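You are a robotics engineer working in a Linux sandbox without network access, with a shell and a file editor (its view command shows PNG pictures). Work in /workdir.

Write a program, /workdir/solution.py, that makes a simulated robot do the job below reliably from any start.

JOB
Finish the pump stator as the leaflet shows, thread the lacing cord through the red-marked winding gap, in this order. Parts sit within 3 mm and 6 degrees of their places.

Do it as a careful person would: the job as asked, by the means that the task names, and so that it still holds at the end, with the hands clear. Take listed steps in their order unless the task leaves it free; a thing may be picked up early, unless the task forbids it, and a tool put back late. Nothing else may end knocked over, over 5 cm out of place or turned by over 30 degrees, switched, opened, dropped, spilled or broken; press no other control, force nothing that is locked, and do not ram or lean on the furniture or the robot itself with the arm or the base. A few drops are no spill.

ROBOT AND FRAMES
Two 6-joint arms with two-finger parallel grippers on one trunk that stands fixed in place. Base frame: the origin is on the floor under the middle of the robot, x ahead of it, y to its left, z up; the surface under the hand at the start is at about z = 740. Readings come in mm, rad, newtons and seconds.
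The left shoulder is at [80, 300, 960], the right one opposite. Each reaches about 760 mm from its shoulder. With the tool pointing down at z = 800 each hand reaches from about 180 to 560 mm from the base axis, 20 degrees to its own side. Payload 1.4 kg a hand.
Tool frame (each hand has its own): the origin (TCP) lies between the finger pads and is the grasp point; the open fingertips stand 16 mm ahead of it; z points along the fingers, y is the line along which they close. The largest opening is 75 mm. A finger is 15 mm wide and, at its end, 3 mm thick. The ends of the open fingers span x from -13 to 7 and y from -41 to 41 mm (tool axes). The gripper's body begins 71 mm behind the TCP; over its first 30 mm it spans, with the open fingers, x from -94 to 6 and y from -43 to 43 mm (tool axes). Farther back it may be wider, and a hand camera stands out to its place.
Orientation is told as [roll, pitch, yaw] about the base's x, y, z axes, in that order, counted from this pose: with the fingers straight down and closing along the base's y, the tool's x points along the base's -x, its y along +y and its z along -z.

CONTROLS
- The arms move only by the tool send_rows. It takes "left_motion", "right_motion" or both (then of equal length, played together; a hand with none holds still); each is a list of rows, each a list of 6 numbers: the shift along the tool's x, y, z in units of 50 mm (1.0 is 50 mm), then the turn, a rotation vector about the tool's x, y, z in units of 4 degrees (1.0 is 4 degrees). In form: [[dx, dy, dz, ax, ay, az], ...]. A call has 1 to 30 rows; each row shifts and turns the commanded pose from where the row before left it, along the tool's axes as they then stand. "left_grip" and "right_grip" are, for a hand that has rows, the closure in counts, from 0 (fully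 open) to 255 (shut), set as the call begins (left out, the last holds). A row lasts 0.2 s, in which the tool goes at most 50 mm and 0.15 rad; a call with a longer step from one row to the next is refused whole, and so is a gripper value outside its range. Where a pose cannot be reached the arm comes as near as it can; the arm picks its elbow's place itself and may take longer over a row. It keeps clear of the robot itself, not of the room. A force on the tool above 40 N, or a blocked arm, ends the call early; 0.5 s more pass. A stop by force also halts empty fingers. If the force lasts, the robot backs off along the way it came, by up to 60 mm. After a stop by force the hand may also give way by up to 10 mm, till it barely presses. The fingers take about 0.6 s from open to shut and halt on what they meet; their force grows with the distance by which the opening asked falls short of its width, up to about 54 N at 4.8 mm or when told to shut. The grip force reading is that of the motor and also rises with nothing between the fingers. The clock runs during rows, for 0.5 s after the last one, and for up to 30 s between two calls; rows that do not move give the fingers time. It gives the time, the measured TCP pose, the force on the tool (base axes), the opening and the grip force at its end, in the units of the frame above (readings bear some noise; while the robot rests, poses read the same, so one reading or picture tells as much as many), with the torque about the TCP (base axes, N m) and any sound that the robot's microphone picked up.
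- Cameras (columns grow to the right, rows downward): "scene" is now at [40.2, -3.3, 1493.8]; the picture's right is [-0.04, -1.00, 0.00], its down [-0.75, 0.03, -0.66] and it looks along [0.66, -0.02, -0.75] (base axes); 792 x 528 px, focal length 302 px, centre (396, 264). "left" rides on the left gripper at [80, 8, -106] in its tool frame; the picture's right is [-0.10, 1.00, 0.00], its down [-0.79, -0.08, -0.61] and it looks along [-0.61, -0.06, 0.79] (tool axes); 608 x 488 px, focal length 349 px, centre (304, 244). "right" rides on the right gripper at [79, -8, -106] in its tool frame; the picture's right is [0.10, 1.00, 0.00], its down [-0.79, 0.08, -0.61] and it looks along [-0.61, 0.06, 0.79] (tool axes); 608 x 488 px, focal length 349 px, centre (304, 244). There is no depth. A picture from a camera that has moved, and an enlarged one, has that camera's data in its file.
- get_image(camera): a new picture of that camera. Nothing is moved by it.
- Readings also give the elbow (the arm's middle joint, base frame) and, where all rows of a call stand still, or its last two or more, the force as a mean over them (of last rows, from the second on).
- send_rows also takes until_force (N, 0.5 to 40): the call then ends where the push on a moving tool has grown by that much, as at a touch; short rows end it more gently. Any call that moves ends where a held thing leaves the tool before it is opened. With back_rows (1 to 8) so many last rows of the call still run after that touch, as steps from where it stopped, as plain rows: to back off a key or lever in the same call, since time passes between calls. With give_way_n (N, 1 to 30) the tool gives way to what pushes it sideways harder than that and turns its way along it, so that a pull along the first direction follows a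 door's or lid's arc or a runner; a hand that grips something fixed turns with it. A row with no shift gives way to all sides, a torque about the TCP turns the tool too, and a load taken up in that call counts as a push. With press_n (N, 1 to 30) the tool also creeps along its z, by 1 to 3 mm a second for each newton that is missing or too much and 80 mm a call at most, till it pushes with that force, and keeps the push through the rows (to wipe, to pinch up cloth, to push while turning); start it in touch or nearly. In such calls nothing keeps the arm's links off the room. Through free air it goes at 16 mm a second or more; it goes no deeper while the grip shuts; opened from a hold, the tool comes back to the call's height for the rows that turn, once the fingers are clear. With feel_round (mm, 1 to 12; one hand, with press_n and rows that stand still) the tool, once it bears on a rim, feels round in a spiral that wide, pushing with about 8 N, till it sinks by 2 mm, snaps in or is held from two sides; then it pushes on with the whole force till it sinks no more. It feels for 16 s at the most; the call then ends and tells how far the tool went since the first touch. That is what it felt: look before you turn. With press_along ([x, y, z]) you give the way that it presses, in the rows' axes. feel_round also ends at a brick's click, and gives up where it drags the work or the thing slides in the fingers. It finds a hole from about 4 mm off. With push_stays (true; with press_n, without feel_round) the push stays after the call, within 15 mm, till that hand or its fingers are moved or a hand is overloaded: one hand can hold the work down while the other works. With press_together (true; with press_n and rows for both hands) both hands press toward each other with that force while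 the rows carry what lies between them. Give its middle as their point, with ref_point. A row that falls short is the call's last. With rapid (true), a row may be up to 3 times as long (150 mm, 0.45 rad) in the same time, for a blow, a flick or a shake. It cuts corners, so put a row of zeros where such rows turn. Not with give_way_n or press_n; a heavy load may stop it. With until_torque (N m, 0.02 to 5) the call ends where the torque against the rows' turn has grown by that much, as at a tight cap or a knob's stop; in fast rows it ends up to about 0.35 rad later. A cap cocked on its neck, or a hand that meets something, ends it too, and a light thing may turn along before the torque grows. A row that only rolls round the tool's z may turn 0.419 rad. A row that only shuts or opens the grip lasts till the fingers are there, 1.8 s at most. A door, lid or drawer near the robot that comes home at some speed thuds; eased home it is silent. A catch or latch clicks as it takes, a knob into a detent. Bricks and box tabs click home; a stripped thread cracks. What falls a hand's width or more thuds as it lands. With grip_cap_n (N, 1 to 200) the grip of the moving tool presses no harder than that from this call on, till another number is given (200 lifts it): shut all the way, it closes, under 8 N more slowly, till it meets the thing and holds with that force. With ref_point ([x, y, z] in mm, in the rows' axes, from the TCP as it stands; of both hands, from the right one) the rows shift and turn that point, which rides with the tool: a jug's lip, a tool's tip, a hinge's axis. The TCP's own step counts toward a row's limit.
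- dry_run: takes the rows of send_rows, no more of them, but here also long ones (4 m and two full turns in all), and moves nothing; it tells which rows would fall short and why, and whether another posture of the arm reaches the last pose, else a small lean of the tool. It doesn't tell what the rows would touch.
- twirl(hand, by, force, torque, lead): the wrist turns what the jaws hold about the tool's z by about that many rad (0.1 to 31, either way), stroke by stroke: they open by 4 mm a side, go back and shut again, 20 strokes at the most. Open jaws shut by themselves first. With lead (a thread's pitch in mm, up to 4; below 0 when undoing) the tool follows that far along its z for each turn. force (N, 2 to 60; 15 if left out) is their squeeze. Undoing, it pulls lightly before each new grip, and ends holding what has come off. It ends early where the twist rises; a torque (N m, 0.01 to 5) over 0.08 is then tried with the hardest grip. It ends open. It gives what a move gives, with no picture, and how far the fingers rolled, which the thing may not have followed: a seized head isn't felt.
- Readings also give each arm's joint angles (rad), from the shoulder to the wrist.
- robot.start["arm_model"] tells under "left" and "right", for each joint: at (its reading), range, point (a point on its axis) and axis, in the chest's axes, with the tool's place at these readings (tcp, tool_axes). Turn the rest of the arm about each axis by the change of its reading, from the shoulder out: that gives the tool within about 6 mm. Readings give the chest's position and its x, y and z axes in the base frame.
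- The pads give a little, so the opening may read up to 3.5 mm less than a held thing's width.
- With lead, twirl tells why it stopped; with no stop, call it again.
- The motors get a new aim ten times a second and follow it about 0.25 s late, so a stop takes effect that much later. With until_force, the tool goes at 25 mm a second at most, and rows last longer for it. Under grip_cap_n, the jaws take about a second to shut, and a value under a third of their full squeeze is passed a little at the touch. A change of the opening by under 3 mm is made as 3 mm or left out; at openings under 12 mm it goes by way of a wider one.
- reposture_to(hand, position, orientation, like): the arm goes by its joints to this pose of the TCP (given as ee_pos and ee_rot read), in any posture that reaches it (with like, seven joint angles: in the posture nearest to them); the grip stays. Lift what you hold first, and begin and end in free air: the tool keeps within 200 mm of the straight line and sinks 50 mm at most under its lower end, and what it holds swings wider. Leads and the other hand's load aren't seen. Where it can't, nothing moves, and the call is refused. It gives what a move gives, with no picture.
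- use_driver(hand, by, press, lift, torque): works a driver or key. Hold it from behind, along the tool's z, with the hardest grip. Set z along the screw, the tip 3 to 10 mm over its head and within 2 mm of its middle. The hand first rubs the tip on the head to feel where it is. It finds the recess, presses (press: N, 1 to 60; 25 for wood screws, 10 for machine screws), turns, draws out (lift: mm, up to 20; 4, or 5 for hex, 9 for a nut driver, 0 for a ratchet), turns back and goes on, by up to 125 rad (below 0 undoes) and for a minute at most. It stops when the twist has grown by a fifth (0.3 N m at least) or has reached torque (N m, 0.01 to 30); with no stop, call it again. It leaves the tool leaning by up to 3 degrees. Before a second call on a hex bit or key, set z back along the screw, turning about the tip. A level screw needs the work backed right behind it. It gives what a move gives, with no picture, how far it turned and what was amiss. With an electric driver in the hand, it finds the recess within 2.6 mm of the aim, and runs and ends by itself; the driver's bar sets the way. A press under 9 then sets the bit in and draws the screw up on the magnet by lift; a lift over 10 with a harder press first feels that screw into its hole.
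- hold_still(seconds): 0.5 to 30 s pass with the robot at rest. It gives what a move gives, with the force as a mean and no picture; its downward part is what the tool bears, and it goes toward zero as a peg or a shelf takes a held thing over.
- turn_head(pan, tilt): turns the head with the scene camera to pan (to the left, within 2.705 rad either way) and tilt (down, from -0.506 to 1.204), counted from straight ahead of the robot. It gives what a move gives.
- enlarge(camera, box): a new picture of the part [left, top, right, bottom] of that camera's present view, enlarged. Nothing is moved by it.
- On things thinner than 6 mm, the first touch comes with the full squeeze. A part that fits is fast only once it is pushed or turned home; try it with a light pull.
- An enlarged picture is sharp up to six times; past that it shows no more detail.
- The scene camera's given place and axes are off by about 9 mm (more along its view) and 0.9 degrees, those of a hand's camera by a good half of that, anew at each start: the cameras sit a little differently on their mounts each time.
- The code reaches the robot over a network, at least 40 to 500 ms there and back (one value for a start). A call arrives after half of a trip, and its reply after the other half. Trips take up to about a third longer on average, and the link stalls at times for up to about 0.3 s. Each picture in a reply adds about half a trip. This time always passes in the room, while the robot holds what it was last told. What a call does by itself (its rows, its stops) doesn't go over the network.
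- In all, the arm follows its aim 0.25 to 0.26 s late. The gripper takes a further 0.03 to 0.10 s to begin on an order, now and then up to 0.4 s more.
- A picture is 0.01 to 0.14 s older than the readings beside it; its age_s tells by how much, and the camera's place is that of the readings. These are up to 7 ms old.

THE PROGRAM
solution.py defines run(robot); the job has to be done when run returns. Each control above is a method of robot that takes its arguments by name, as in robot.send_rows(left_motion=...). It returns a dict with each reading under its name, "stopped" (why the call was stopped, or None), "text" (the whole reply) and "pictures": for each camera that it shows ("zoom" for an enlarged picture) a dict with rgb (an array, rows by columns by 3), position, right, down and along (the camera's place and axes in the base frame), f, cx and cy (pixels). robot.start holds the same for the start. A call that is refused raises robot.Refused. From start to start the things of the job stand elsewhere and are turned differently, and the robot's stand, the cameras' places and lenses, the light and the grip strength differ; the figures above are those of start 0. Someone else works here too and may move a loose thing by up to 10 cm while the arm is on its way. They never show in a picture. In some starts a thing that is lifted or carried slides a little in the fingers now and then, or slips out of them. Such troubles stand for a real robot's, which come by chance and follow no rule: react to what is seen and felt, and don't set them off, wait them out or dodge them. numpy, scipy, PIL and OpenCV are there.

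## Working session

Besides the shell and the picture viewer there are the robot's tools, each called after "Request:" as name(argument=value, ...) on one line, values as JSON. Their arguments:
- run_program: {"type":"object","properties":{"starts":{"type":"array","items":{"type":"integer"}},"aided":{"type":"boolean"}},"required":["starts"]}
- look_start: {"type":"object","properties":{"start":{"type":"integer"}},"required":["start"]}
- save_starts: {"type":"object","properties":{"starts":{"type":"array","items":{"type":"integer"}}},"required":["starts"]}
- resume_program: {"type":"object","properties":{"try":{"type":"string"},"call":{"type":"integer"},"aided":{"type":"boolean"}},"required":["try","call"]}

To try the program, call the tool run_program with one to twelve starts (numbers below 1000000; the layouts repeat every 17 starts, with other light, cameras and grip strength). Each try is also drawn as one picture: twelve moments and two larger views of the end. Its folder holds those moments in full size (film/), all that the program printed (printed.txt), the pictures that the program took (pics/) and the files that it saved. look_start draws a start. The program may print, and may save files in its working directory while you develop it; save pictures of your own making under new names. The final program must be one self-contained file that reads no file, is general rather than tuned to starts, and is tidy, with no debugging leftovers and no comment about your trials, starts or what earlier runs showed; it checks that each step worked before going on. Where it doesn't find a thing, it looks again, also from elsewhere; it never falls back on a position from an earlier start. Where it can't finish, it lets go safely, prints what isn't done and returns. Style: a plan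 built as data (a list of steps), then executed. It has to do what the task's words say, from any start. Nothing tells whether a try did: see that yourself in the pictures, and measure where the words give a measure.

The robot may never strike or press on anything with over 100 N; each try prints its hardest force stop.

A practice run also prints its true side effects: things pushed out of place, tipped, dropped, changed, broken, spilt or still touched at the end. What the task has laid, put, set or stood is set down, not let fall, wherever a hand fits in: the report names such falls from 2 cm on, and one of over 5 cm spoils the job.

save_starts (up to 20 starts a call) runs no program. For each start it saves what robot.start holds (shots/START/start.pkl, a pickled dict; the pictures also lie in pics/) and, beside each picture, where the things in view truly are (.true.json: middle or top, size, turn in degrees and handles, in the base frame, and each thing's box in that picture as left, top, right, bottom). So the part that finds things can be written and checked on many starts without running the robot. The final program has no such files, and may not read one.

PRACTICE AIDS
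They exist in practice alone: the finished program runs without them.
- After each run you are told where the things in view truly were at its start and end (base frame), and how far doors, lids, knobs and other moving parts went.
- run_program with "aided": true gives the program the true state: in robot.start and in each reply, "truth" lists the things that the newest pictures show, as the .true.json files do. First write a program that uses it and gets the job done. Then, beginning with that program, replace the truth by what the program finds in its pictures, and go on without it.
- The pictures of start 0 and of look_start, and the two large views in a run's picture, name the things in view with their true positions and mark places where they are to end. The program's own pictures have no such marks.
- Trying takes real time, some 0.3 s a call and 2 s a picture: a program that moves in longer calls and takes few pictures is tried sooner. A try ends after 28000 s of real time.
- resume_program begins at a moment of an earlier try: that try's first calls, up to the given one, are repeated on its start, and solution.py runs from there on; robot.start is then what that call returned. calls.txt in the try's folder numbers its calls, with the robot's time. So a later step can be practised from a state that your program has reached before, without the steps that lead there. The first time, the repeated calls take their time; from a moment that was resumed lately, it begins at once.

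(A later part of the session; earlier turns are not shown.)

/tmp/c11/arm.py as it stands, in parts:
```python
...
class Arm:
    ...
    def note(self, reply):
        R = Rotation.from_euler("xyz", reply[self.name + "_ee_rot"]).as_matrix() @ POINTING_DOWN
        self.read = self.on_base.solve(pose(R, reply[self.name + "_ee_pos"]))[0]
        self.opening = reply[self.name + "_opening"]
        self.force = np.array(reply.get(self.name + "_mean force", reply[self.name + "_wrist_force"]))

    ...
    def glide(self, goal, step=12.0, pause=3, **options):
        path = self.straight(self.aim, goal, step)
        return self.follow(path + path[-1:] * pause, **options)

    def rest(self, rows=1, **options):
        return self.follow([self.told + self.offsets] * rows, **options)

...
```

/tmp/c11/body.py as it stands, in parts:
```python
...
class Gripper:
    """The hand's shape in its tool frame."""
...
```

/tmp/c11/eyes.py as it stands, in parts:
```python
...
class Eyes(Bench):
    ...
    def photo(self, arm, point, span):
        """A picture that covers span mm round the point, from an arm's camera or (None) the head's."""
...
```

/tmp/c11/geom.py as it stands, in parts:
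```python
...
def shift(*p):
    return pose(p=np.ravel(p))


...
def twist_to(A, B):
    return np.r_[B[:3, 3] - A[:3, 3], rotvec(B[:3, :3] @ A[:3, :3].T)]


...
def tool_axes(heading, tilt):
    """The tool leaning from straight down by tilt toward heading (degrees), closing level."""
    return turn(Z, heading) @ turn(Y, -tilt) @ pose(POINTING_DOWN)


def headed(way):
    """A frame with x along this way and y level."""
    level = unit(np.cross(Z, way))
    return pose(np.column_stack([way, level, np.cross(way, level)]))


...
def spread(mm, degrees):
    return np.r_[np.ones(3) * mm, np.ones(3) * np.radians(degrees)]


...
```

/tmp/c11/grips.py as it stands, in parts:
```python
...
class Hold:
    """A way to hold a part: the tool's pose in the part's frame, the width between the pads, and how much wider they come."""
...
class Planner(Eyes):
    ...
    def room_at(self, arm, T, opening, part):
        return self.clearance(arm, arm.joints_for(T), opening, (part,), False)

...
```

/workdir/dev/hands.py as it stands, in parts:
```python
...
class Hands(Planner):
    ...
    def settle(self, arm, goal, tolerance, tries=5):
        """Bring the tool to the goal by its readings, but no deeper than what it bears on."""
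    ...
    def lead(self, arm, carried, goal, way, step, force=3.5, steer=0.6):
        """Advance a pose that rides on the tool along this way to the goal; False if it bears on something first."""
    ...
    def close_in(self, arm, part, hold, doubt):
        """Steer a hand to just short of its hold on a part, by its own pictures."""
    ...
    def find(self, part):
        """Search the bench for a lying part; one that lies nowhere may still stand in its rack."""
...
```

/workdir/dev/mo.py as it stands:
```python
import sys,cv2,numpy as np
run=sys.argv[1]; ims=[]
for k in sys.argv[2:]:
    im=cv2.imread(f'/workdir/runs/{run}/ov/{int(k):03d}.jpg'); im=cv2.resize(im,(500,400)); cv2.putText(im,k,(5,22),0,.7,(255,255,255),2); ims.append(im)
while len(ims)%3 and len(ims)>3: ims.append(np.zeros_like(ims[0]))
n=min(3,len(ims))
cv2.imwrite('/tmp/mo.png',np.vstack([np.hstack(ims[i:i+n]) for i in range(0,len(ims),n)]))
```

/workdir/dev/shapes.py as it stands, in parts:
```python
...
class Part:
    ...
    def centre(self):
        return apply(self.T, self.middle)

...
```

```bash
cd /workdir; grep -nE "sweep [0-9]" runs/034_start220/log.txt | cut -c1-120; awk '/sweep [0-9]/{n++} n==2' runs/034_start220/log.txt | cut -c1-140 | head -48
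```

```text
61:  140 c36 t115 sweep 26 1.21 right [ 0.    0.26 -0.97] [ 7.    2.62 22.27] 
117:  246 c101 t242 sweep 42 1.50 right [ 0.    0.26 -0.97] [ 7.02  2.56 22.27] 
177:  345 c168 t372 sweep 38 1.50 right [ 0.    0.26 -0.97] [ 7.02  2.56 22.27] 
  246 c101 t242 sweep 42 1.50 right [ 0.    0.26 -0.97] [ 7.02  2.56 22.27] 
  246 c101 t242 vantage right 1.00 1 [-113.15   51.    125.28] 
  248 c101 t242 route [0, 52, 1] 7.30 14 25 
  255 c103 t257 route [0, 1] 4.37 14 25 
  259 c105 t263 look right lacing bodkin 0.70 105 [ 2.9   2.14 -1.39  0.62 -0.67  0.94] [1.54 0.51 1.67] [ov26]
  259 c105 t263 vantage right 1.00 1 [-128.62   15.18  149.15] 
  259 c105 t263 route [0, 1] 2.05 13.13 25 
  263 c107 t267 look right lacing bodkin 0.76 107 [ 1.09  3.7  -2.1   0.19 -2.6   0.5 ] [1.49 0.23 1.68] [ov27]
  264 c107 t267 route [0, 1] 1.85 10.24 25 
  268 c109 t276   settle [ 1.2   0.47 -0.61] [-2.37 -1.86  0.53] 
  269 c110 t276 look right lacing bodkin 0.75 90 [ 0.2   0.66 -0.34 -0.67  0.39 -0.33] [0.16 0.84 0.79] [ov28]
  270 c111 t278   settle [ 1.66 -0.74  0.21] [-2.42 -1.78  0.22] 
  270 c112 t280   settle [ 0.55 -0.66 -0.2 ] [-2.44 -1.31  0.61] 
  270 c112 t280   lead 18.20 [ 0.55 -0.66  0.  ] lag [ 1.88 -1.25 -0.02] [-2.44 -1.31  0.61] 
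  271 c113 t281   lead 17.02 [-0.24 -0.46  0.  ] lag [ 1.42 -1.45 -1.35] [-0.67 -0.39  0.66] 
  271 c114 t282   lead 14.20 [0.15 0.16 0.  ] lag [ 1.66 -1.11 -1.03] [-0.81 -0.48  0.38] 
  272 c115 t283   lead 12.02 [ 0.35 -0.36  0.  ] lag [ 1.96 -1.53 -1.34] [-1.58 -1.04  0.42] 
  273 c116 t285   lead 11.92 [ 0.35 -0.25  0.  ] lag [ 2.17 -1.64 -3.74] [-2.8  -2.21  1.74] 
  273 c117 t286   lead 11.81 [ 0.26 -0.15  0.  ] lag [ 2.28 -1.69 -6.14] [-2.14 -1.25  3.23] 
  274 c118 t287   lead 11.72 [0.05 0.05 0.  ] lag [ 2.23 -1.58 -8.55] [-1.56 -1.27  3.7 ] 
  275 c120 t290   tap -5.00 [-2.16  0.36 -0.37] [1.7 1.  5.3] 
  277 c122 t293   tap -4.00 [-2.37  0.87 -0.66] [-0.6  0.2  6.2] 
  278 c124 t296   tap -2.00 [-2.17  0.35 -0.45] [-0.9  0.   3.7] 
  280 c126 t298   tap -1.00 [-1.97  0.25 -0.25] [-1.9 -1.6  3.9] 
  281 c128 t301   tap -0.50 [-1.15 -0.34 -0.47] [-0.8 -0.6  5. ] 
  283 c130 t304   tap 0.00 [ 0.14  0.7  -1.58] [-3.7 -3.9  3. ] 
  285 c132 t307   tap 0.50 [ 0.63  0.49 -1.35] [-2.  -2.   3.8] 
  286 c134 t310   tap 1.00 [ 0.75 -0.12 -1.47] [-3.7 -1.9  4.9] 
  288 c136 t313   tap 1.50 [ 1.35  0.42 -1.56] [-3.8 -2.9  4. ] 
  290 c138 t316   tap 2.00 [ 2.06  0.02 -1.28] [-4.8 -4.1  3.5] 
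  291 c140 t318   tap 1.00 [ 2.24  0.83 -1.35] [-2.7 -2.8  3.7] 
  293 c142 t321   tap 0.00 [ 1.73  1.23 -1.65] [-0.4 -1.7  4.9] 
  295 c144 t324   tap -1.00 [-0.34 -0.54 -2.19] [-2.2 -2.4  5. ] 
  296 c146 t327   tap -2.00 [-0.86  0.35 -2.52] [-1.1 -2.   5.3] 
  298 c148 t330   tap -3.00 [-1.48  0.45 -2.77] [-1.8 -1.9  4.4] 
  298 c149 t330 swept from [ov29]
  298 c149 t330   lead 20.00 [0. 0. 0.] lag [-4.03 -5.37 -9.06] [-1.8 -1.9  4.4] 
  299 c150 t332   lead 19.57 [ 0.01  0.8  -0.46] lag [-1.95 -4.58 -9.52] [-5.69 -4.4   3.41] 
  300 c151 t333   lead 19.12 [ 0.01  1.59 -1.19] lag [  0.1   -3.33 -10.53] [-6.03 -4.86  4.67] 
  301 c152 t334   lead 18.01 [ 0.01  0.94 -1.47] lag [  1.5   -3.04 -11.52] [-7.79 -6.05  4.98] 
  301 c153 t335   lead 14.86 [-0.   -0.23 -1.19] lag [  0.94  -3.56 -12.13] [-5.29 -3.71  4.79] 
  302 c154 t337   lead 13.05 [-0.   -0.38 -1.57] lag [  1.63  -3.86 -13.23] [-3.16 -3.54  5.36] 
  303 c155 t338   lead 11.84 [ 0.    0.2  -1.47] lag [  2.92  -3.52 -14.07] [-7.3  -5.55  5.52] 
  304 c156 t339   lead 9.04 [-0.01 -0.68 -1.83] lag [  2.61  -4.28 -15.31] [-7.29 -5.71  5.54] 
  305 c157 t340   lead 7.71 [ 0.   0.1 -2.1] lag [  3.79  -3.91 -16.68] [-8.88 -6.55  6.6 ] 
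  306 c158 t342   lead 4.81 [-0.   -0.47 -1.88] lag [  3.38  -4.41 -17.71] [-6.68 -5.14  6.59] 
  306 c159 t343   lead 2.72 [-0.01 -0.82 -1.92] lag [  3.94  -5.1  -18.85] [-4.34 -3.82  7.18] 
  307 c160 t344   lead 0.81 [-0.   -0.35 -1.52] lag [  4.52  -5.13 -19.59] [-8.92 -6.8   7.51] 
```

```bash
cd /workdir/dev; mkdir -p bak/c13; cp *.py bak/c13/; ls ../runs/036_start169/cp | head; cat > xdrag.py <<'EOF'
def drag(job, part, way, along, tilt, depth, mode):
    arm=job.arms[1]
    best=None
    for side in (-1,1):
        if mode=='side':
            axes = headed(side * np.cross(way, Z)) @ tool_axes(0, tilt) @ shift(-Gripper.FRONT, 0, -Gripper.TIP); off=2.5
        else:
            axes = headed(side * way) @ tool_axes(0, tilt) @ shift(-Gripper.FRONT, 0, -Gripper.TIP); off=-0.5
        tool = shift(part.centre + part.T[:3, 2] * along + way * off + Z * 4) @ axes
        stroke = np.array([tool @ shift(-Z * job.BACK_OFF), tool, shift(way * 20) @ tool])
        spare = arm.spare(stroke).min(); gap=min(job.room_at(arm, T, 0, part) for T in stroke) if spare>0 else 0
        log('option',side,spare,gap)
        if best is None or min(spare,40)+gap*3>best[0]: best=(min(spare,40)+gap*3,tool)
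    tool=best[1]
    hold = Hold(inv(part.T) @ tool, 0, gape=24)
    job.close_in(arm, part, hold, spread(3.5, 2))
    start = part.T @ hold.T
    arm.rest(3,opening=0)
    job.settle(arm, shift(Z * 4) @ start, 1.2)
    job.lead(arm, HERE, shift(-Z*12) @ start, -Z, 2.5, 2.5)
    arm.glide(shift(-Z*(depth+arm.lag[2])) @ arm.aim, 3)
    log('pressed', twist_to(start, arm.tool)[:3], arm.lag, arm.force, view=job.photo(arm, part.centre, 100))
    for k in range(14):
        arm.glide(shift(way*3) @ arm.aim, 1, 1)
        log('  drag', twist_to(start, arm.tool)[:3], arm.lag, arm.force, view=job.photo(arm, part.centre, 100) if k%3==2 else None)
        if twist_to(start, arm.tool)[:3]@way>18: break
    arm.glide(shift(Z*45) @ arm.tool, 6)
    part.lost=True
EOF
cat > drive.json <<'EOF'
{"all": {"limit": 1500, "resume":["036_start169",32], "stop": 18,
"before": "devlog.STATE['calls']=252\nfor a in job.arms:\n  a.note(robot.start); a.told=a.read.copy()\na=job.arms[1]\na.glide(shift(Z*30)@a.aim,5,until_force=0.5)",
"after": "exec(open('/workdir/dev/xdrag.py').read(),globals())\np=job.parts[-1]\nfor mode,depth in (('side',25),('front',25)):\n  if p.centre[0]>-45: break\n  drag(job,p,X,8,25,depth,mode); job.find(p)"}}
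EOF
sed -n 248,252p ../runs/036_start169/calls.txt
```

```text
0.pkl
16.pkl
27.pkl
32.pkl
4.pkl
6.pkl
248 524.5 s send_rows
249 524.6 s enlarge
250 535.2 s send_rows
251 535.3 s enlarge
252 539.3 s enlarge
```

Request:
resume_program(try="036_start169", call=250, aided=true)

```text
start 169: the program ran to its end; ended at 764 s after 107 calls; force stops 0; side effects: none; picture: runs/037_start169/film.png
truly, at the start (base frame, mm): slot wedge middle [446.0, 465.0, 779.0], turned -90.0 degrees; slot wedge middle [446.0, 429.0, 779.0], turned -90.0 degrees; slot wedge middle [446.0, 393.0, 779.0], turned -90.0 degrees; slot wedge middle [446.0, 357.0, 779.0], turned -90.0 degrees; slot wedge middle [446.0, 321.0, 779.0], turned -90.0 degrees; slot wedge middle [446.0, 285.0, 779.0], turned -90.0 degrees; phase separator middle [425.0, -100.0, 766.0], turned -90.0 degrees; phase separator middle [425.0, -148.0, 766.0], turned -90.0 degrees; phase separator middle [425.0, -196.0, 766.0], turned -90.0 degrees; red lead sleeve middle [425.0, -282.0, 782.0], turned -90.0 degrees; yellow lead sleeve middle [425.0, -319.0, 782.0], turned -90.0 degrees; blue lead sleeve middle [425.0, -245.0, 782.0], turned -90.0 degrees; lacing cord middle [406.0, 47.0, 772.0]; red-marked winding gap top [454.0, 104.0, 843.0], turned -45.0 degrees; lacing bodkin middle [443.0, -6.0, 742.0], turned -90.0 degrees; yellow patch lead middle [400.0, 649.0, 743.0]
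truly, at the end (base frame, mm): slot wedge middle [446.0, 465.0, 779.0], turned -90.0 degrees; slot wedge middle [446.0, 429.0, 779.0], turned -90.0 degrees; slot wedge middle [446.0, 393.0, 779.0], turned -90.0 degrees; slot wedge middle [446.0, 357.0, 779.0], turned -90.0 degrees; slot wedge middle [446.0, 321.0, 779.0], turned -90.0 degrees; slot wedge middle [446.0, 285.0, 779.0], turned -90.0 degrees; phase separator middle [425.0, -100.0, 766.0], turned -90.0 degrees; phase separator middle [425.0, -148.0, 766.0], turned -90.0 degrees; phase separator middle [425.0, -196.0, 766.0], turned -90.0 degrees; lacing cord middle [428.0, 49.0, 772.0]; red-marked winding gap top [454.0, 104.0, 843.0], turned -45.0 degrees; lacing bodkin middle [441.0, -6.0, 741.0], turned -90.0 degrees; yellow patch lead middle [400.0, 649.0, 743.0]; pump stator leaflet middle [758.0, 133.0, 873.0], turned -85.0 degrees; blue patch lead middle [500.0, 649.0, 743.0]; yellow plug middle [374.0, 760.0, 746.0], turned 0.0 degrees
```

```bash
cd /workdir; grep -E "option|pressed|drag|TRUTH|STOP|lead" runs/037_start169/log.txt | cut -c1-140 | head -60
```

```text
  349 c253 t536 STOPPED stopped in row 2 (right hand): the force on the tool changed by as much as was asked; the commanded pose now lies on
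  382 c263 t567 TRUTH lacing bodkin [ -54. -151.  -94.] t180 y-90 
  382 c263 t567 option -1 68.85 5.68 
  382 c263 t567 option 1 -32.83 0 
  393 c272 t588   lead 16.31 [-0.38  0.13  0.  ] lag [ 0.43  1.06 -0.96] [-2.84 -1.95  0.43] 
  394 c273 t589   lead 14.46 [-0.59  0.32  0.  ] lag [-0.01  1.33 -1.61] [-2.7  -1.57  0.83] 
  394 c274 t590   lead 13.47 [-0.78 -0.4   0.  ] lag [-0.55  0.81 -3.12] [0.45 0.01 0.63] 
  395 c275 t592   lead 10.87 [-0.78 -0.09  0.  ] lag [-1.02  0.88 -3.02] [ 0.1  -0.14  0.88] 
  396 c276 t593   lead 9.81 [-0.58 -0.3   0.  ] lag [-1.29  0.61 -4.46] [-0.24 -0.42  2.52] 
  399 c278 t595 pressed [ 3.55  2.49 -5.64] [ -4.26  -1.58 -21.54] [-2.06 -2.79  8.05] [ov9]
  400 c279 t597   drag [ 4.25  1.88 -5.61] [ -1.97  -0.97 -21.58] [-4.2 -2.   8.9] 
  401 c280 t599   drag [ 5.16  1.28 -5.57] [  0.13  -0.37 -21.62] [-4.1 -2.1  8.4] 
  403 c282 t600   drag [ 5.65  1.07 -5.53] [  2.64  -0.16 -21.66] [-4.4 -2.7  7.5] [ov10]
  404 c283 t602   drag [ 6.34  0.76 -5.47] [  4.95   0.15 -21.72] [-3.5 -3.1  7.4] 
  405 c284 t604   drag [ 6.64  0.66 -5.53] [  7.65   0.25 -21.66] [-5.1 -1.5  8.1] 
  406 c286 t605   drag [ 6.73  0.54 -5.56] [ 10.56   0.37 -21.63] [-4.2 -2.6  7.6] [ov11]
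  408 c287 t607   drag [ 7.11  0.54 -5.58] [ 13.18   0.37 -21.61] [-4.2 -2.1  7.1] 
  409 c288 t608   drag [ 7.5   0.42 -5.62] [ 15.79   0.49 -21.57] [-4.  -1.5  8. ] 
  410 c290 t610   drag [ 7.78  0.3  -5.64] [ 18.51   0.61 -21.55] [-5.5 -1.7  9.1] [ov12]
  412 c291 t612   drag [ 8.07  0.31 -5.43] [ 21.22   0.61 -21.76] [-4.8 -1.8  8.4] 
  413 c292 t614   drag [ 8.36  0.3  -5.42] [ 23.93   0.61 -21.76] [-5.2 -2.2  8.3] 
  414 c294 t615   drag [ 8.64  0.19 -5.65] [ 26.65   0.72 -21.54] [-6.6 -1.8  8.8] [ov13]
  415 c295 t617   drag [ 8.92  0.28 -5.57] [ 29.37   0.63 -21.62] [-6.1 -2.1  8.7] 
  416 c296 t618   drag [ 9.49  0.37 -5.62] [ 31.8    0.55 -21.57] [-6.4 -2.   8.8] 
  453 c305 t653 TRUTH lacing bodkin [ -54. -151.  -94.] t180 y-90 
  453 c305 t653 option -1 -69.04 0 
  453 c305 t653 option 1 88.50 4.30 
  473 c320 t692   lead 15.43 [ 0.34 -0.13  0.  ] lag [ 3.47  1.61 -1.93] [-1.68 -1.15 -0.06] 
  473 c321 t693   lead 15.05 [-0.05 -0.43  0.  ] lag [ 3.29  1.23 -4.06] [-1.45 -1.15  0.8 ] 
  474 c322 t694   lead 14.71 [-1.52 -0.64  0.  ] lag [ 1.79  0.76 -6.22] [-0.1  -0.09  1.25] 
  474 c323 t695   lead 12.32 [-1.22 -0.74  0.  ] lag [ 1.17  0.28 -6.32] [0.86 0.54 1.07] 
  475 c324 t696   lead 8.68 [0.55 0.5  0.  ] lag [ 2.21  1.07 -5.19] [-0.35 -0.57  1.01] 
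  476 c325 t698   lead 6.00 [0.55 0.39 0.  ] lag [ 2.54  1.27 -5.  ] [-1.04 -0.43  0.52] 
  477 c326 t699   lead 5.51 [ 0.35 -0.01  0.  ] lag [ 2.67  1.1  -7.01] [-0.65 -0.44  1.75] 
  477 c327 t700   lead 5.41 [0.25 0.29 0.  ] lag [ 2.78  1.39 -9.41] [-1.33 -0.9   2.42] 
  478 c328 t701   lead 4.57 [-1.61 -0.73  0.  ] lag [  1.07   0.54 -11.08] [-1.95 -1.77  1.97] 
  479 c329 t702   lead 2.30 [-1.9  -0.74  0.  ] lag [ -0.18   0.1  -11.31] [-0.91 -0.97  5.27] 
  481 c331 t705 pressed [  1.89   0.84 -10.17] [ -0.17  -0.   -24.53] [-2.68 -1.04 10.6 ] [ov22]
  481 c332 t706   drag [  2.4    0.75 -10.52] [  2.32   0.09 -24.18] [-5.2 -3.4  9.3] 
  482 c333 t708   drag [  2.81   0.66 -10.49] [  4.91   0.17 -24.2 ] [-4.6 -2.4  9.4] 
  484 c335 t710   drag [  3.03   0.68 -10.21] [  7.69   0.16 -24.49] [-5.5 -2.8  9.6] [ov23]
  485 c336 t711   drag [  3.36   0.69 -10.25] [ 10.35   0.14 -24.45] [-6.1 -2.3 10. ] 
  487 c337 t713   drag [  3.89   0.91 -10.28] [ 12.83  -0.08 -24.42] [-6.  -2.4  9.4] 
  488 c339 t714   drag [  4.21   0.92 -10.31] [ 15.51  -0.08 -24.38] [-7.7 -2.5 11.7] [ov24]
  489 c340 t716   drag [  4.54   0.4  -10.37] [ 18.17   0.43 -24.32] [-7.  -2.6 11.8] 
  490 c341 t718   drag [  4.76   0.52 -10.46] [ 20.96   0.32 -24.24] [-8.  -2.5 11.3] 
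  492 c343 t719   drag [  5.08   0.52 -10.51] [ 23.63   0.32 -24.19] [-8.6 -3.  12. ] [ov25]
  493 c344 t721   drag [  5.3    0.83 -10.58] [ 26.41   0.01 -24.12] [-8.  -2.1 12.9] 
  494 c345 t723   drag [  5.53   0.82 -10.62] [ 29.19   0.01 -24.07] [-8.7 -2.4 13.1] 
  496 c347 t724   drag [  5.73   0.93 -10.6 ] [ 31.98  -0.09 -24.09] [-8.8 -2.7 12.6] [ov26]
  497 c348 t726   drag [  6.35   0.73 -10.75] [ 34.36   0.11 -23.95] [-10.   -2.3  13.7] 
  498 c349 t728   drag [  6.77   0.84 -10.7 ] [ 36.95  -0.   -23.99] [-9.2 -2.6 13.2] 
  531 c358 t760 TRUTH lacing bodkin [ -54. -151.  -94.] t180 y-90 
  533 c359 t760 TRUTH lacing bodkin [ -54. -151.  -94.] t180 y-90 
```

```bash
cd /workdir; dev/py dev/mo.py 037_start169 9 11 13 22 24 26
```

```text
(no output)
```

View /tmp/mo.png

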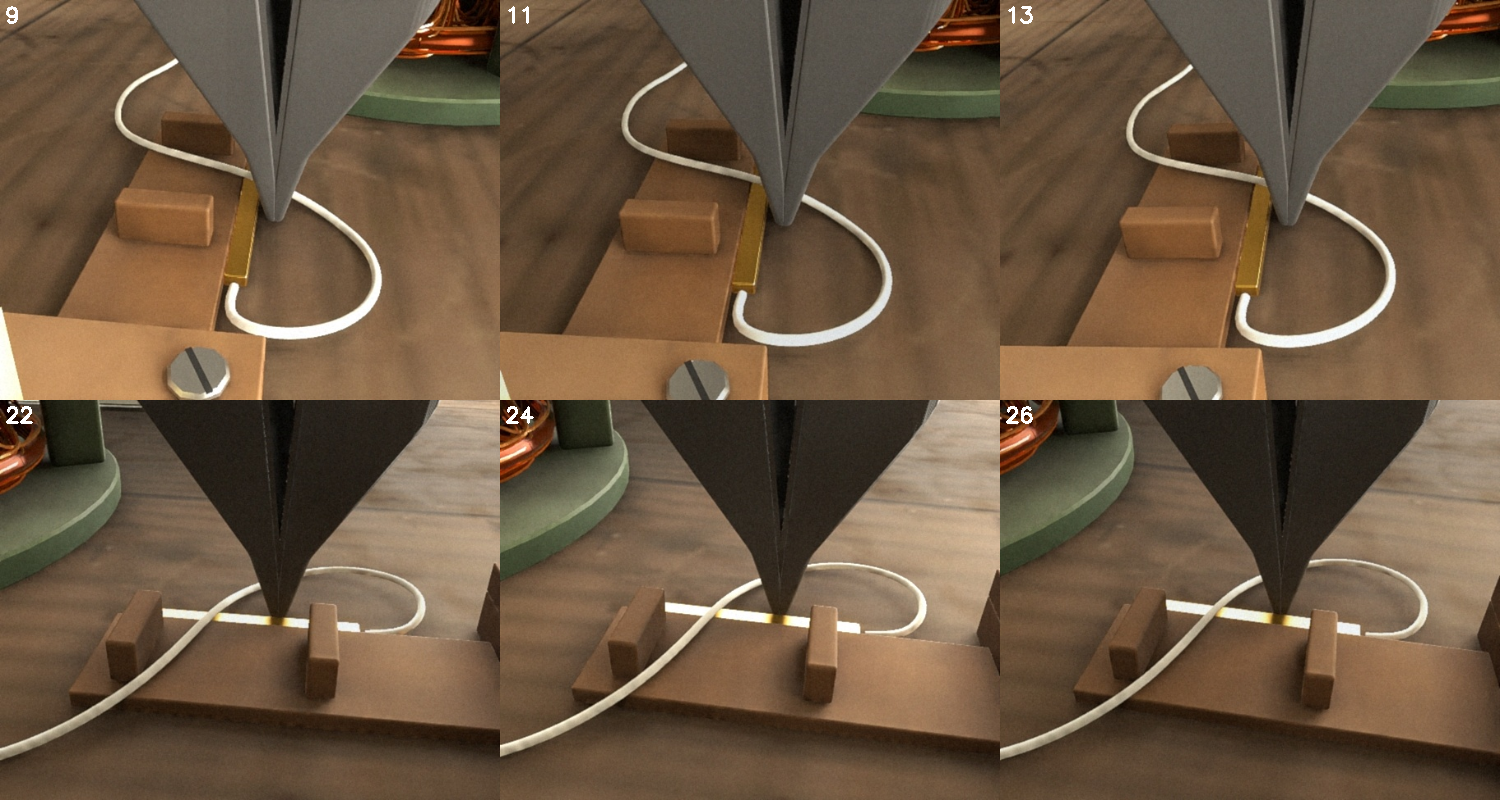

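```bash
cd /workdir; grep -cE " sweep [0-9]" runs/*/log.txt | grep -v ":0" | awk -F'[/:]' '{split($2,a,"start"); print $2, a[2]%17, $4}' | tr '\n' ';'; cat dev/eyes.py
```

```text
032_start169 16 13;033_start169 16 1;033_start186 16 3;033_start203 16 2;033_start220 16 1;034_start169 16 2;034_start186 16 2;034_start203 16 2;034_start220 16 3;034_start237 16 3;035_start169 16 3;035_start186 16 1;035_start220 16 3;035_start237 16 1;036_start169 16 3;036_start203 16 1;036_start220 16 2;036_start254 16 1;from bench import *

# ---------------------------------------------------------------- looking


class Eyes(Bench):
    AREA = np.array([(-85, -60, BENCH), (275, 500, 50)])

    def photo(self, arm, point, span):
        """A picture that covers span mm round the point, from an arm's camera or (None) the head's."""
        T, (f, size) = (arm.camera, arm.lens) if arm else (self.head, self.head_lens)
        local = apply(inv(T), point)
        half = size / 2 / np.clip(size[1] * local[2] / (span * f), 1, 6)
        middle = np.clip(size / 2 + f * local[:2] / max(local[2], 1), half, size - half)
        box = [float(value) for value in (*(middle - half), *(middle + half))]
        view = View(self.robot.enlarge(camera=arm.name if arm else "scene", box=box)["pictures"]["zoom"], T)
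        view.arm = arm
        return view

    def screen(self, view, target):
        """Tell the view what may stand in front of the target."""
        view.screens = [self.solid_for(view.arm, view.T, target)]
        return view

    def solid_for(self, watcher, camera, target, other=None):
        """What may hide the target from an arm's camera, with the other arm as it stands or in the posture given."""
        def solid(points):
            inside = np.zeros(len(points), bool)
            if target is not self.stator:
                near = (np.abs(points) < 96).all(1)
                inside[near] = self.stator.solid(points[near]) | (self.stator.lead_distance(points[near]) < 0.7)
            boxes = [(part.T, part.middle, part.half + 1.5) for part in self.parts if part is not target and not part.lost]
            for T, middle, half in boxes + [(HERE, *box) for box in self.boxes]:
                if np.linalg.norm(apply(T, middle) - points[0]) < 200:
                    inside |= (np.abs(apply(inv(T), points) - middle) < half).all(1)
            for arm in self.arms:
                if arm is watcher:
                    local = apply(arm.mount @ inv(camera), points)
                    near = (np.abs(local - (-40, 0, -35)) < (55, 65, 56)).all(1)
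                    inside[near] |= arm.gripper.distance(local[near], arm.opening) < 0.8
                else:
                    inside |= arm.distance(points, arm.joints if other is None else other, arm.opening) < 2.5
            return inside
        return solid

    def sight_stator(self, view, tries=1):
        """Set a hand camera's picture right by the stator in it, and learn from that. Gives the fit's covariance."""
        arm = view.arm
        doubt = np.diag(spread(1.5, 0.3) ** 2)
        if not arm.trimmed:
            doubt = 3 * doubt + 2 * self.calibration.doubt(arm, np.zeros(3))
        fit = locate(self.stator, [self.screen(view, self.stator)], HERE, doubt, tries)
        if fit.share < 0.42:
            other = locate(self.stator, [view], HERE, doubt + np.diag(spread(5, 0.6) ** 2), 12)
            log("  stator wide", fit.share, fit.count, "->", other.share, other.count, twist_to(HERE, other.T))
            fit = other if other.share > 0.52 and other.count > 80 else fit
        log("stator", arm.name, fit.share, fit.count, twist_to(HERE, fit.T), view=view, items=[(self.stator, fit.T)])
        if fit.count < 20 or fit.share < np.interp(fit.count, (20, 60, 120), (0.8, 0.5, 0.4)):
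            return None
        seen = inv(view.T) @ fit.T
        if not arm.trimmed and fit.count > 60:
            self.calibration.learn(arm, seen, fit.covariance)
        arm.trim(inv(arm.camera @ seen))
        view.T = arm.camera
        return fit.covariance

    def vantages(self, arm, point, elevations, distances, count=8000):
        """Camera poses and their joint angles, drawn at random, that show the point clear of the arm's own fingers."""
        def draw(*spans):
            return self.chance.uniform(*np.transpose(spans), (count, len(spans)))

        looks = Rotation.from_euler("ZYZ", draw((-180, 180), np.add(elevations, 90), (-180, 180)), degrees=True)
        cameras = np.tile(HERE, (count, 1, 1))
        cameras[:, :3, :3] = (looks * Rotation.from_euler("XY", draw((-22, -17), (-22, 22)), degrees=True)).as_matrix()
        cameras[:, :3, 3] = point - looks.apply(Z) * draw(distances)
        cameras = cameras[arm.spare(cameras @ inv(arm.mount)) > 12]
        return cameras, arm.joints_for(cameras @ inv(arm.mount))

    def shown(self, arm, camera, points, target, other=None):
        """The share of the points that this arm's camera would see from there."""
        local = apply(inv(camera), points)
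        framed = (np.abs(local[:, :2]) < local[:, 2:] * arm.lens[1] / arm.lens[0] / 2.2).all(1)
        return (framed & ~hidden(points, camera[:3, 3], self.solid_for(arm, camera, target, other))).mean()

    @staticmethod
    def nearness(arm):
        return lambda sights, postures: np.abs(postures - arm.joints).max(1)

    def vantage(self, arm, points, target, cost, elevations, distances, others=(), stay=False):
        """A cheap posture that shows the points and keeps clear of the other arm in these postures, from farther off if need be."""
        cameras, postures = self.vantages(arm, points.mean(0), elevations, distances)
        if stay and np.linalg.norm(points.mean(0) - arm.camera[:3, 3]) < distances[1] + 30:
            cameras, postures = np.r_[[arm.camera], cameras], np.r_[[arm.told + arm.offsets], postures]
        options = []
        for k in np.argsort(cost(unit(points.mean(0) - cameras[:, :3, 3]), postures))[:1500]:
            if all(self.elbow_room(arm, postures[k], other) > 35 for other in others) and self.clearance(arm, postures[k], 25) > 18:
                options.append((self.shown(arm, cameras[k], points, target, *others[:1]) - len(options) / 200, k))
                if options[-1][0] > 0.85 or len(options) > 40:
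                    break
        if not options and distances[1] < 350:
            return self.vantage(arm, points, target, cost, elevations, (distances[1], distances[1] + 150), others, stay)
        if not options:
            log("no vantage", arm.name)
            raise Unreachable(f"the {arm.name} camera has no place to look from")
        log("vantage", arm.name, max(options)[0], len(options), cameras[max(options)[1]][:3, 3] - points.mean(0))
        return postures[max(options)[1]]

    def find_mount(self, arm):
        """Find where the camera sits on its hand from the open fingers in its picture."""
        R = arm.mount[:3, :3]
        doubt = np.diag(spread(1, 0.5) ** 2)
        doubt[:3, :3] = R @ np.diag([5.0, 5.0, 9.0]) ** 2 @ R.T
        view = self.photo(arm, apply(arm.tool, (0, 0, -5)), 125)
        view.T = arm.mount
        fit = locate(Fingers(arm.opening), [view], HERE, doubt, 24, 5)
        log("mount", arm.name, fit.share, twist_to(HERE, fit.T), view=view, items=[(Fingers(arm.opening), fit.T)])
        if fit.share > 0.75:
            self.calibration.set_mount(arm, inv(fit.T) @ arm.mount, fit.covariance)
        return fit.share > 0.75

    def find_stator(self):
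        """Find the copper ring in the head's picture, then the whole stator in an enlarged one."""
        picture = self.robot.get_image(camera="scene")["pictures"]["scene"]
        view = View(picture)
        self.head, self.head_lens = view.told, (view.f, view.size)
        grid = np.stack(np.meshgrid(np.arange(300, 800, 4.0), np.arange(-450, 450, 4.0), 740 - BENCH + 25), -1)[:, :, 0]
        radius = 4 * np.hypot(*np.meshgrid(np.arange(-25, 26), np.arange(-25, 26)))
        ring, beside = np.abs(radius - 60) < 9, (radius < 35) | (np.abs(radius - 89) < 9)
        copper = sample(view.shades, view.project(grid)[0]) @ np.float32(COPPER)
        score = cv2.filter2D(copper, -1, ring / ring.sum() - beside / beside.sum())
        peaks = np.argwhere(score == cv2.dilate(score, np.ones((25, 25), np.uint8)))
        for peak in sorted(map(tuple, peaks), key=lambda peak: -score[peak])[:2]:
            view = self.photo(None, grid[peak], 240)
            for yaw in (0, 0, 7, -7, 15, -15):
                guess = shift(grid[peak] - Z * 25) @ turn(Z, yaw)
                fit = locate(self.stator, [view], guess, np.r_[9, 9, 9, np.radians([1, 1, 2])], 20)
                log("scene", fit.share, fit.count, fit.T[:3, 3], view=view, items=[(self.stator, fit.T)])
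                if fit.share > 0.55:
                    self.head = inv(fit.T) @ view.told
                    middle = view.at_height(view.project(fit.T[:3, 3])[0], 740 - BENCH)
                    self.calibration.move_base(inv(shift(middle) @ turn(Z, np.degrees(rotvec(fit.T[:3, :3])[2]) / 2)))
                    return True
        return False

    def calibrate(self, arm, sightings=4):
        """Look at the stator from several unlike postures to learn the arm's errors."""
        options = [joints for joints in self.vantages(arm, Z * 15, (38, 65), (210, 300))[1]
                   if arm.linkage.tool(joints)[2, 3] > 135][:60]
        visited, good = [], 0
        for _ in range(sightings + 4):
            usable = [joints for joints in options if self.clearance(arm, joints) > 25]
            if visited:
                joints = max(usable, key=lambda joints: min(np.linalg.norm(joints - old) for old in visited))
            else:
                joints = min(usable, key=lambda joints: np.abs(joints[4:]).sum())
            visited.append(joints)
            self.travel(arm, joints, 0)
            good += self.sight_stator(self.photo(arm, Z * 15, 190 if good else 260), 30 if good < 3 else 10) is not None
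            if good == sightings:
                return
        raise Trouble(f"the {arm.name} camera could not find the stator")

    def search(self, kind, view, poses, floor, keep):
        """Rated fits of this kind of part, posed like one of these but anywhere on the bench; nothing shows under floor."""
        shape, slopes, guesses = kind(HERE), slopes_of(view, kind.CUE), []
        view.screens = [lambda points: points[:, 2] < floor]
        for T, column in itertools.product(poses, np.linspace(0.1, 0.9, 5)):
            centre = apply(T, shape.middle)
            middle = view.at_height(view.size * (column, 0.5), centre[2])
            here = shift(middle - centre) @ T
            edges = moved(here, shape.edges(apply(inv(here), view.T[:3, 3])))
            edges = edges[(edges[:, 2] > floor - 0.5) & (edges[:, 9:] == kind.CUE).all(1)]
            guesses += [(score, middle + way, shift(way) @ here) for score, way in scan(view, slopes, edges, middle, 4)
                        if score > 0.2 and (np.abs(middle + way - self.AREA[0]) < self.AREA[1]).all()]
        centres = np.reshape([centre for _, centre, _ in guesses], (-1, 3))
        behind = hidden(centres, view.T[:3, 3], lambda points: (np.hypot(points[:, 0], points[:, 1]) < 80) & (points[:, 2] < 35))
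        rated = []
        for score, centre, T in sorted(itertools.compress(guesses, ~behind), key=lambda guess: -guess[0]):
            if len(rated) < keep and sum(np.linalg.norm(apply(fit.T, shape.middle) - centre) < 15 for _, fit in rated) < 4:
                fit = refine(shape, [view], T, np.r_[6, 6, 1.2, np.radians([1.5, 1.5, 5])], (5, 4, 3, 2))
                rated.append((score * fit.share, fit))
        return sorted(rated, key=lambda sighting: -sighting[0])

    def overviews(self, *rounds):
        """Pictures of places on the bench; each round of places is shown by the head's camera and then by the hands'."""
        for places in rounds:
            points = [np.r_[place, BENCH + 15] for place in places]
            for arm in self.arms:
                if not arm.held:
                    self.park(arm)
            yield from (self.photo(None, point, 240) for point in points)
            for point in points:
                arm = min(self.arms, key=lambda arm: np.linalg.norm(arm.linkage.root[:3, 3] - point))
                with contextlib.suppress(Unreachable):
                    self.travel(arm, self.vantage(arm, point[None], None, self.nearness(arm), (55, 85), (280, 360)))
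                    yield self.photo(arm, point, 240)

    def survey(self, wanted):
        """Find the parts that stand in their racks; wanted tells how many there are of each kind."""
        sightings, self.parts = {kind: [] for kind in wanted}, []
        places = [(x, y) for x in (-60, -230, 60) for y in (235, -230, -430, 430, 0)]
        for number, view in enumerate(self.overviews(places)):
            found, strictness = [], 1 if number < len(places) else 0.7
            for kind, count in wanted.items():
                sightings[kind] += self.search(kind, view, [shift(0, 0, BENCH + kind.FOOT)], BENCH + kind.RACK, 24)
                log(kind.NAME, [(round(m, 2), fit.T[:3, 3].round()) for m, fit in sorted(sightings[kind], key=lambda s: -s[0])][:8])
                count += len(found)
                for merit, fit in sorted(sightings[kind], key=lambda sighting: -sighting[0]):
                    place = fit.T[:2, 3]
                    free = all(np.hypot(*(place - part.T[:2, 3])) > 20 for part in found)
                    if free and len(found) < count and merit > kind.SURE * strictness:
                        found.append(kind(fit.T, racked=True))
            if len(found) == sum(wanted.values()):
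                break
        else:
            raise Trouble("not all parts are to be seen")
        self.parts = found
        self.racks = {family: [(np.r_[part.T[:2, 3], BENCH + part.RACK / 2], np.array([25, 28, part.RACK / 2]))
                               for part in found if isinstance(part, family)] for family in (Wedge, Separator, Sleeve)}
        first = max((middle * (1, 1, 0) for middle, _ in self.racks[Separator]), key=lambda place: place[1])
        self.racks[Separator] += [(first + middle + Z * BENCH, np.array(half)) for middle, half in Separator.RACK_END]

    def sightings(self, part):
        """Poses in which a part may be lying, each with the camera that saw it, searching outward from where it was."""
        place = part.centre[:2]
        grid = sorted(itertools.product((-240, -90, 60), range(-400, 401, 200)), key=lambda each: np.linalg.norm(each - place))
        poses = [shift(Z * (BENCH + 6)) @ turn(Z, yaw) @ part.lying(roll) for yaw in range(0, 180, 6) for roll in part.ROLLS]
        tried = [other.centre for other in self.standing([part])]
        for view in self.overviews([place], grid[:6], grid[6:]):
            fits = self.search(type(part), view, poses, BENCH, 16)
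            log("lying", part.NAME, [(round(m, 2), round(f.merit, 2), apply(f.T, part.middle).round(), f.T[:3, 2].round(2)) for m, f in fits[:4]],
                view=view, items=[(part, fit.T) for _, fit in fits[:1]])
            for rating, fit in fits:
                centre = apply(fit.T, part.middle)
                tethered = np.linalg.norm(centre - Stator.KNOT) < part.CORD + part.LENGTH
                if rating > 0.2 and tethered and all(np.linalg.norm(centre - other) > 22 for other in tried):
                    tried.append(centre)
                    yield fit.T, view.T
```

```bash
cd /workdir/dev; cat geom.py; sed -n 1,75p vision.py; sed -n 130,182p shapes.py; sed -n 120,200p bench.py
```

```text
import collections
import contextlib
import functools
import heapq
import itertools

import cv2
import numpy as np
from scipy.spatial.transform import Rotation

# ---------------------------------------------------------------- geometry

X, Y, Z = np.eye(3)
HERE = np.eye(4)
POINTING_DOWN = np.diag([-1.0, 1.0, -1.0])


def rot(vector):
    return cv2.Rodrigues(np.asarray(vector, float))[0]


def rotvec(R):
    return Rotation.from_matrix(R).as_rotvec()


def pose(R=np.eye(3), p=(0, 0, 0)):
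    T = np.eye(4)
    T[:3, :3], T[:3, 3] = R, p
    return T


def shift(*p):
    return pose(p=np.ravel(p))


def turn(axis, degrees):
    return pose(rot(np.asarray(axis) * np.radians(degrees)))


def inv(T):
    return pose(T[:3, :3].T, -T[:3, :3].T @ T[:3, 3])


def squared(T):
    """T with the rounding errors taken out of its axes."""
    return pose(Rotation.from_matrix(T[:3, :3]).as_matrix(), T[:3, 3])


def apply(T, points):
    return np.asarray(points, float) @ T[:3, :3].T + T[:3, 3]


def unit(v):
    return v / np.maximum(np.linalg.norm(v, axis=-1, keepdims=True), 1e-9)


def nudged(T, twist):
    """T shifted by twist[:3] and turned about its own origin by twist[3:], in the outer axes."""
    return pose(rot(twist[3:]) @ T[:3, :3], T[:3, 3] + twist[:3])


def twist_to(A, B):
    return np.r_[B[:3, 3] - A[:3, 3], rotvec(B[:3, :3] @ A[:3, :3].T)]


def apart(A, B):
    """Distance (mm) and angle (degrees) between two poses."""
    twist = twist_to(A, B)
    return np.linalg.norm(twist[:3]), np.degrees(np.linalg.norm(twist[3:]))


def tool_axes(heading, tilt):
    """The tool leaning from straight down by tilt toward heading (degrees), closing level."""
    return turn(Z, heading) @ turn(Y, -tilt) @ pose(POINTING_DOWN)


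def headed(way):
    """A frame with x along this way and y level."""
    level = unit(np.cross(Z, way))
    return pose(np.column_stack([way, level, np.cross(way, level)]))


def station(angle, radius=0.0, z=0.0):
    """A frame on the stator: x points outward, y along the circle, z up."""
    return turn(Z, angle) @ shift(radius, 0, z)


def spread(mm, degrees):
    return np.r_[np.ones(3) * mm, np.ones(3) * np.radians(degrees)]


def cross_matrix(v):
    return np.cross(np.eye(3), v)


def leverage(T, point):
    """How a pose at this point, fixed to frame T, moves with a twist in T's own axes."""
    R = T[:3, :3]
    return np.block([[R, -cross_matrix(point - T[:3, 3]) @ R], [np.zeros((3, 3)), R]])


def box_distance(points, middle, half):
    beyond = np.abs(points - middle) - half
    return np.linalg.norm(np.maximum(beyond, 0), axis=-1) + np.minimum(beyond.max(-1), 0)


def rod_distance(points, a, b, radius):
    a, way = np.asarray(a, float), np.subtract(b, a)
    along = np.clip((points - a) @ way / (way @ way), 0, 1)
    return np.linalg.norm(points - a - along[..., None] * way, axis=-1) - radius


def line(a, b, step):
    return np.linspace(a, b, int(np.linalg.norm(np.subtract(b, a)) / step) + 2)
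from geom import *

# ---------------------------------------------------------------- fitting outlines to pictures

# A cue weighs a pixel's four shades so that the inside of an edge scores high.
DARK, DIM = (-0.6, -0.25, -0.15, 0), (-1.6, -0.2, -0.2, 0)
RED, BLUE, YELLOW = (1.3, -1.3, 0, 0), (-0.8, 0, 0.8, 0), (0, 1.0, -1.0, 0)
COPPER, WHITE, STRAW, EITHER = (0.8, 0, -0.8, 0), (-0.6, 0, 0.8, 0), (0, 0, 0, 1.0), (0, 0, 0, 0)


def shades(rgb):
    """The logarithms of red, green and blue, and the likeness to pale yellow paper, which the sun may bleach to white."""
    levels = np.log(rgb + 12)
    warm, yellow = levels[..., 0] - levels[..., 1], levels[..., 1] - levels[..., 2]
    straw = np.maximum(yellow - np.abs(warm - 0.05) - 1.5 * np.maximum(warm - 0.3, 0) - 0.05, 0)
    glare = np.clip((rgb[..., :2].min(-1) - 215) / 30, 0, 1)
    return np.concatenate([levels, (1.5 * straw + 0.25 * glare)[..., None]], -1)


class View:
    """A picture with its camera's pose (x right, y down, z along)."""

    def __init__(self, picture, T=None):
        self.rgb = np.asarray(picture["rgb"])
        self.plain = self.rgb.astype(np.float32)
        self.shades = shades(self.plain)
        self.f, self.centre = picture["f"], np.array([picture["cx"], picture["cy"]]) - 0.5
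        axes = np.column_stack([picture[k] for k in ("right", "down", "along")])
        self.told = pose(Rotation.from_matrix(axes).as_matrix(), picture["position"])
        self.T = self.told if T is None else T
        self.size = np.array(self.rgb.shape[1::-1])
        self.screens, self.blurred = [], {}

    def project(self, points):
        local = apply(inv(self.T), points)
        depth = np.maximum(local[..., 2], 1.0)
        return self.centre + self.f * local[..., :2] / depth[..., None], depth

    def ray(self, pixel):
        xy = (np.asarray(pixel, float) - self.centre) / self.f
        return unit(np.concatenate([xy, np.ones_like(xy[..., :1])], -1) @ self.T[:3, :3].T)

    def at_height(self, pixel, z):
        ray, eye = self.ray(pixel), self.T[:3, 3]
        return eye + ray * ((z - eye[2]) / ray[..., 2])[..., None]

    def frames(self, points, border=4):
        pixels, depth = self.project(points)
        return ((pixels > border) & (pixels < self.size - 1 - border)).all(-1) & (depth > 20)

    def shows(self, points):
        shown = self.frames(points)
        for screen in self.screens:
            shown[shown] = ~hidden(points[shown], self.T[:3, 3], screen)
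        return shown


def hidden(points, eye, solid):
    """Which of the points have something solid on the way to the eye."""
    span = np.linalg.norm(eye - points, axis=1)
    steps = np.r_[np.arange(2, 20, 1.5), np.arange(20, 150, 3.0), np.arange(150, 420, 9.0)]
    steps = steps[steps < span.max(initial=0) - 20]
    if not len(steps):
        return np.zeros(len(points), bool)
    spots = points[:, None] + unit(eye - points)[:, None] * steps[:, None]
    return (solid(spots.reshape(-1, 3)).reshape(spots.shape[:2]) & (steps < span[:, None] - 20)).any(1)


def sample(image, pixels):
    flat = pixels.reshape(-1, pixels.shape[-2], 2).astype(np.float32)
    values = cv2.remap(image, flat, None, cv2.INTER_LINEAR, borderMode=cv2.BORDER_REPLICATE)
    return values.reshape(pixels.shape[:-1] + image.shape[2:])


def edge(a, b, outward, cue, step=1.5):

def level_ring(half, z):
    return np.array([(x * half[0], y * half[1], z) for x in (-1, 1) for y in (-1, 1)])


class Part:
    """A loose part. Its frame has the origin at the end that goes in first, and z along its length.

    In its rack, which is RACK high, that end stands FOOT over the bench. SHOWN is the stretch that shows when it is in place.
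    It may lie at any of the ROLLS; LOOKALIKES are the turns that can't be told from afar then. A search is SURE at that rating.
    """

    TURNS, ROLLS, LOOKALIKES, CORD, SURE = (0, 180), (0,), (HERE, turn(Z, 90)), np.inf, 0.45
    seated = lost = False

    def __init__(self, T, racked=False):
        self.T, self.home, self.racked = T, T, racked
        self.middle = Z * self.LENGTH / 2
        self.half = np.r_[self.HALF, self.LENGTH / 2]
        self.spots = np.vstack([line(corner, corner + Z * self.LENGTH, 4) for corner in level_ring(self.HALF, 0)])

    @classmethod
    def symmetries(cls):
        return [flip @ turn(Z, angle) for flip in (HERE, shift(Z * cls.LENGTH) @ turn(X, 180)) for angle in cls.TURNS]

    def twins(self):
        """The poses that this part may be taken to have; one from a rack keeps its sides as they are."""
        return [self.T] if self.racked else [self.T @ S for S in self.symmetries()]

    def edges(self, eye):
        return contour(self.CORNERS, eye, self.CUE)

    def distance(self, points):
        return box_distance(points, self.middle, self.half)

    @classmethod
    def lying(cls, roll=0):
        """Its pose when it lies level with its middle at the origin and its leading end toward x."""
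        return turn(Y, -90) @ turn(Z, roll) @ shift(-Z * cls.LENGTH / 2)

    def favour(self, view, T):
        """What else in a picture speaks for this pose."""
        return 0.0

    @property
    def centre(self):
        return apply(self.T, self.middle)

    def spine(self, low, high):
        return line(Z * low, Z * high, 3)


class Wedge(Part):
        way = max((Z, back, unit(Z + back), outward, unit(Z - outward)), key=room)
        arm.glide(shift(way * 55) @ arm.tool, 6)

    def travel(self, arm, goal, opening=None, insist=True):
        """Take the arm to these joint angles, sending the other arm aside if it is in the way."""
        other = arm.partner
        if opening is None and np.abs(arm.told + arm.offsets - goal).max() < 0.01:
            return
        movable = insist and not other.held and np.abs(other.joints - self.parked(other)).max() > 0.1
        path = None if movable and self.elbow_room(arm, goal) < 70 else self.route(arm, goal)
        if path is None and movable:
            self.travel(other, self.parked(other), insist=False)
            path = self.route(arm, goal)
        if path is None:
            raise Unreachable(f"no clear way for the {arm.name} arm")
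        arm.untrim()
        if not arm.follow(path + [goal] * 4, opening):
            raise Trouble(f"the {arm.name} arm was stopped: {arm.stopped}")
```

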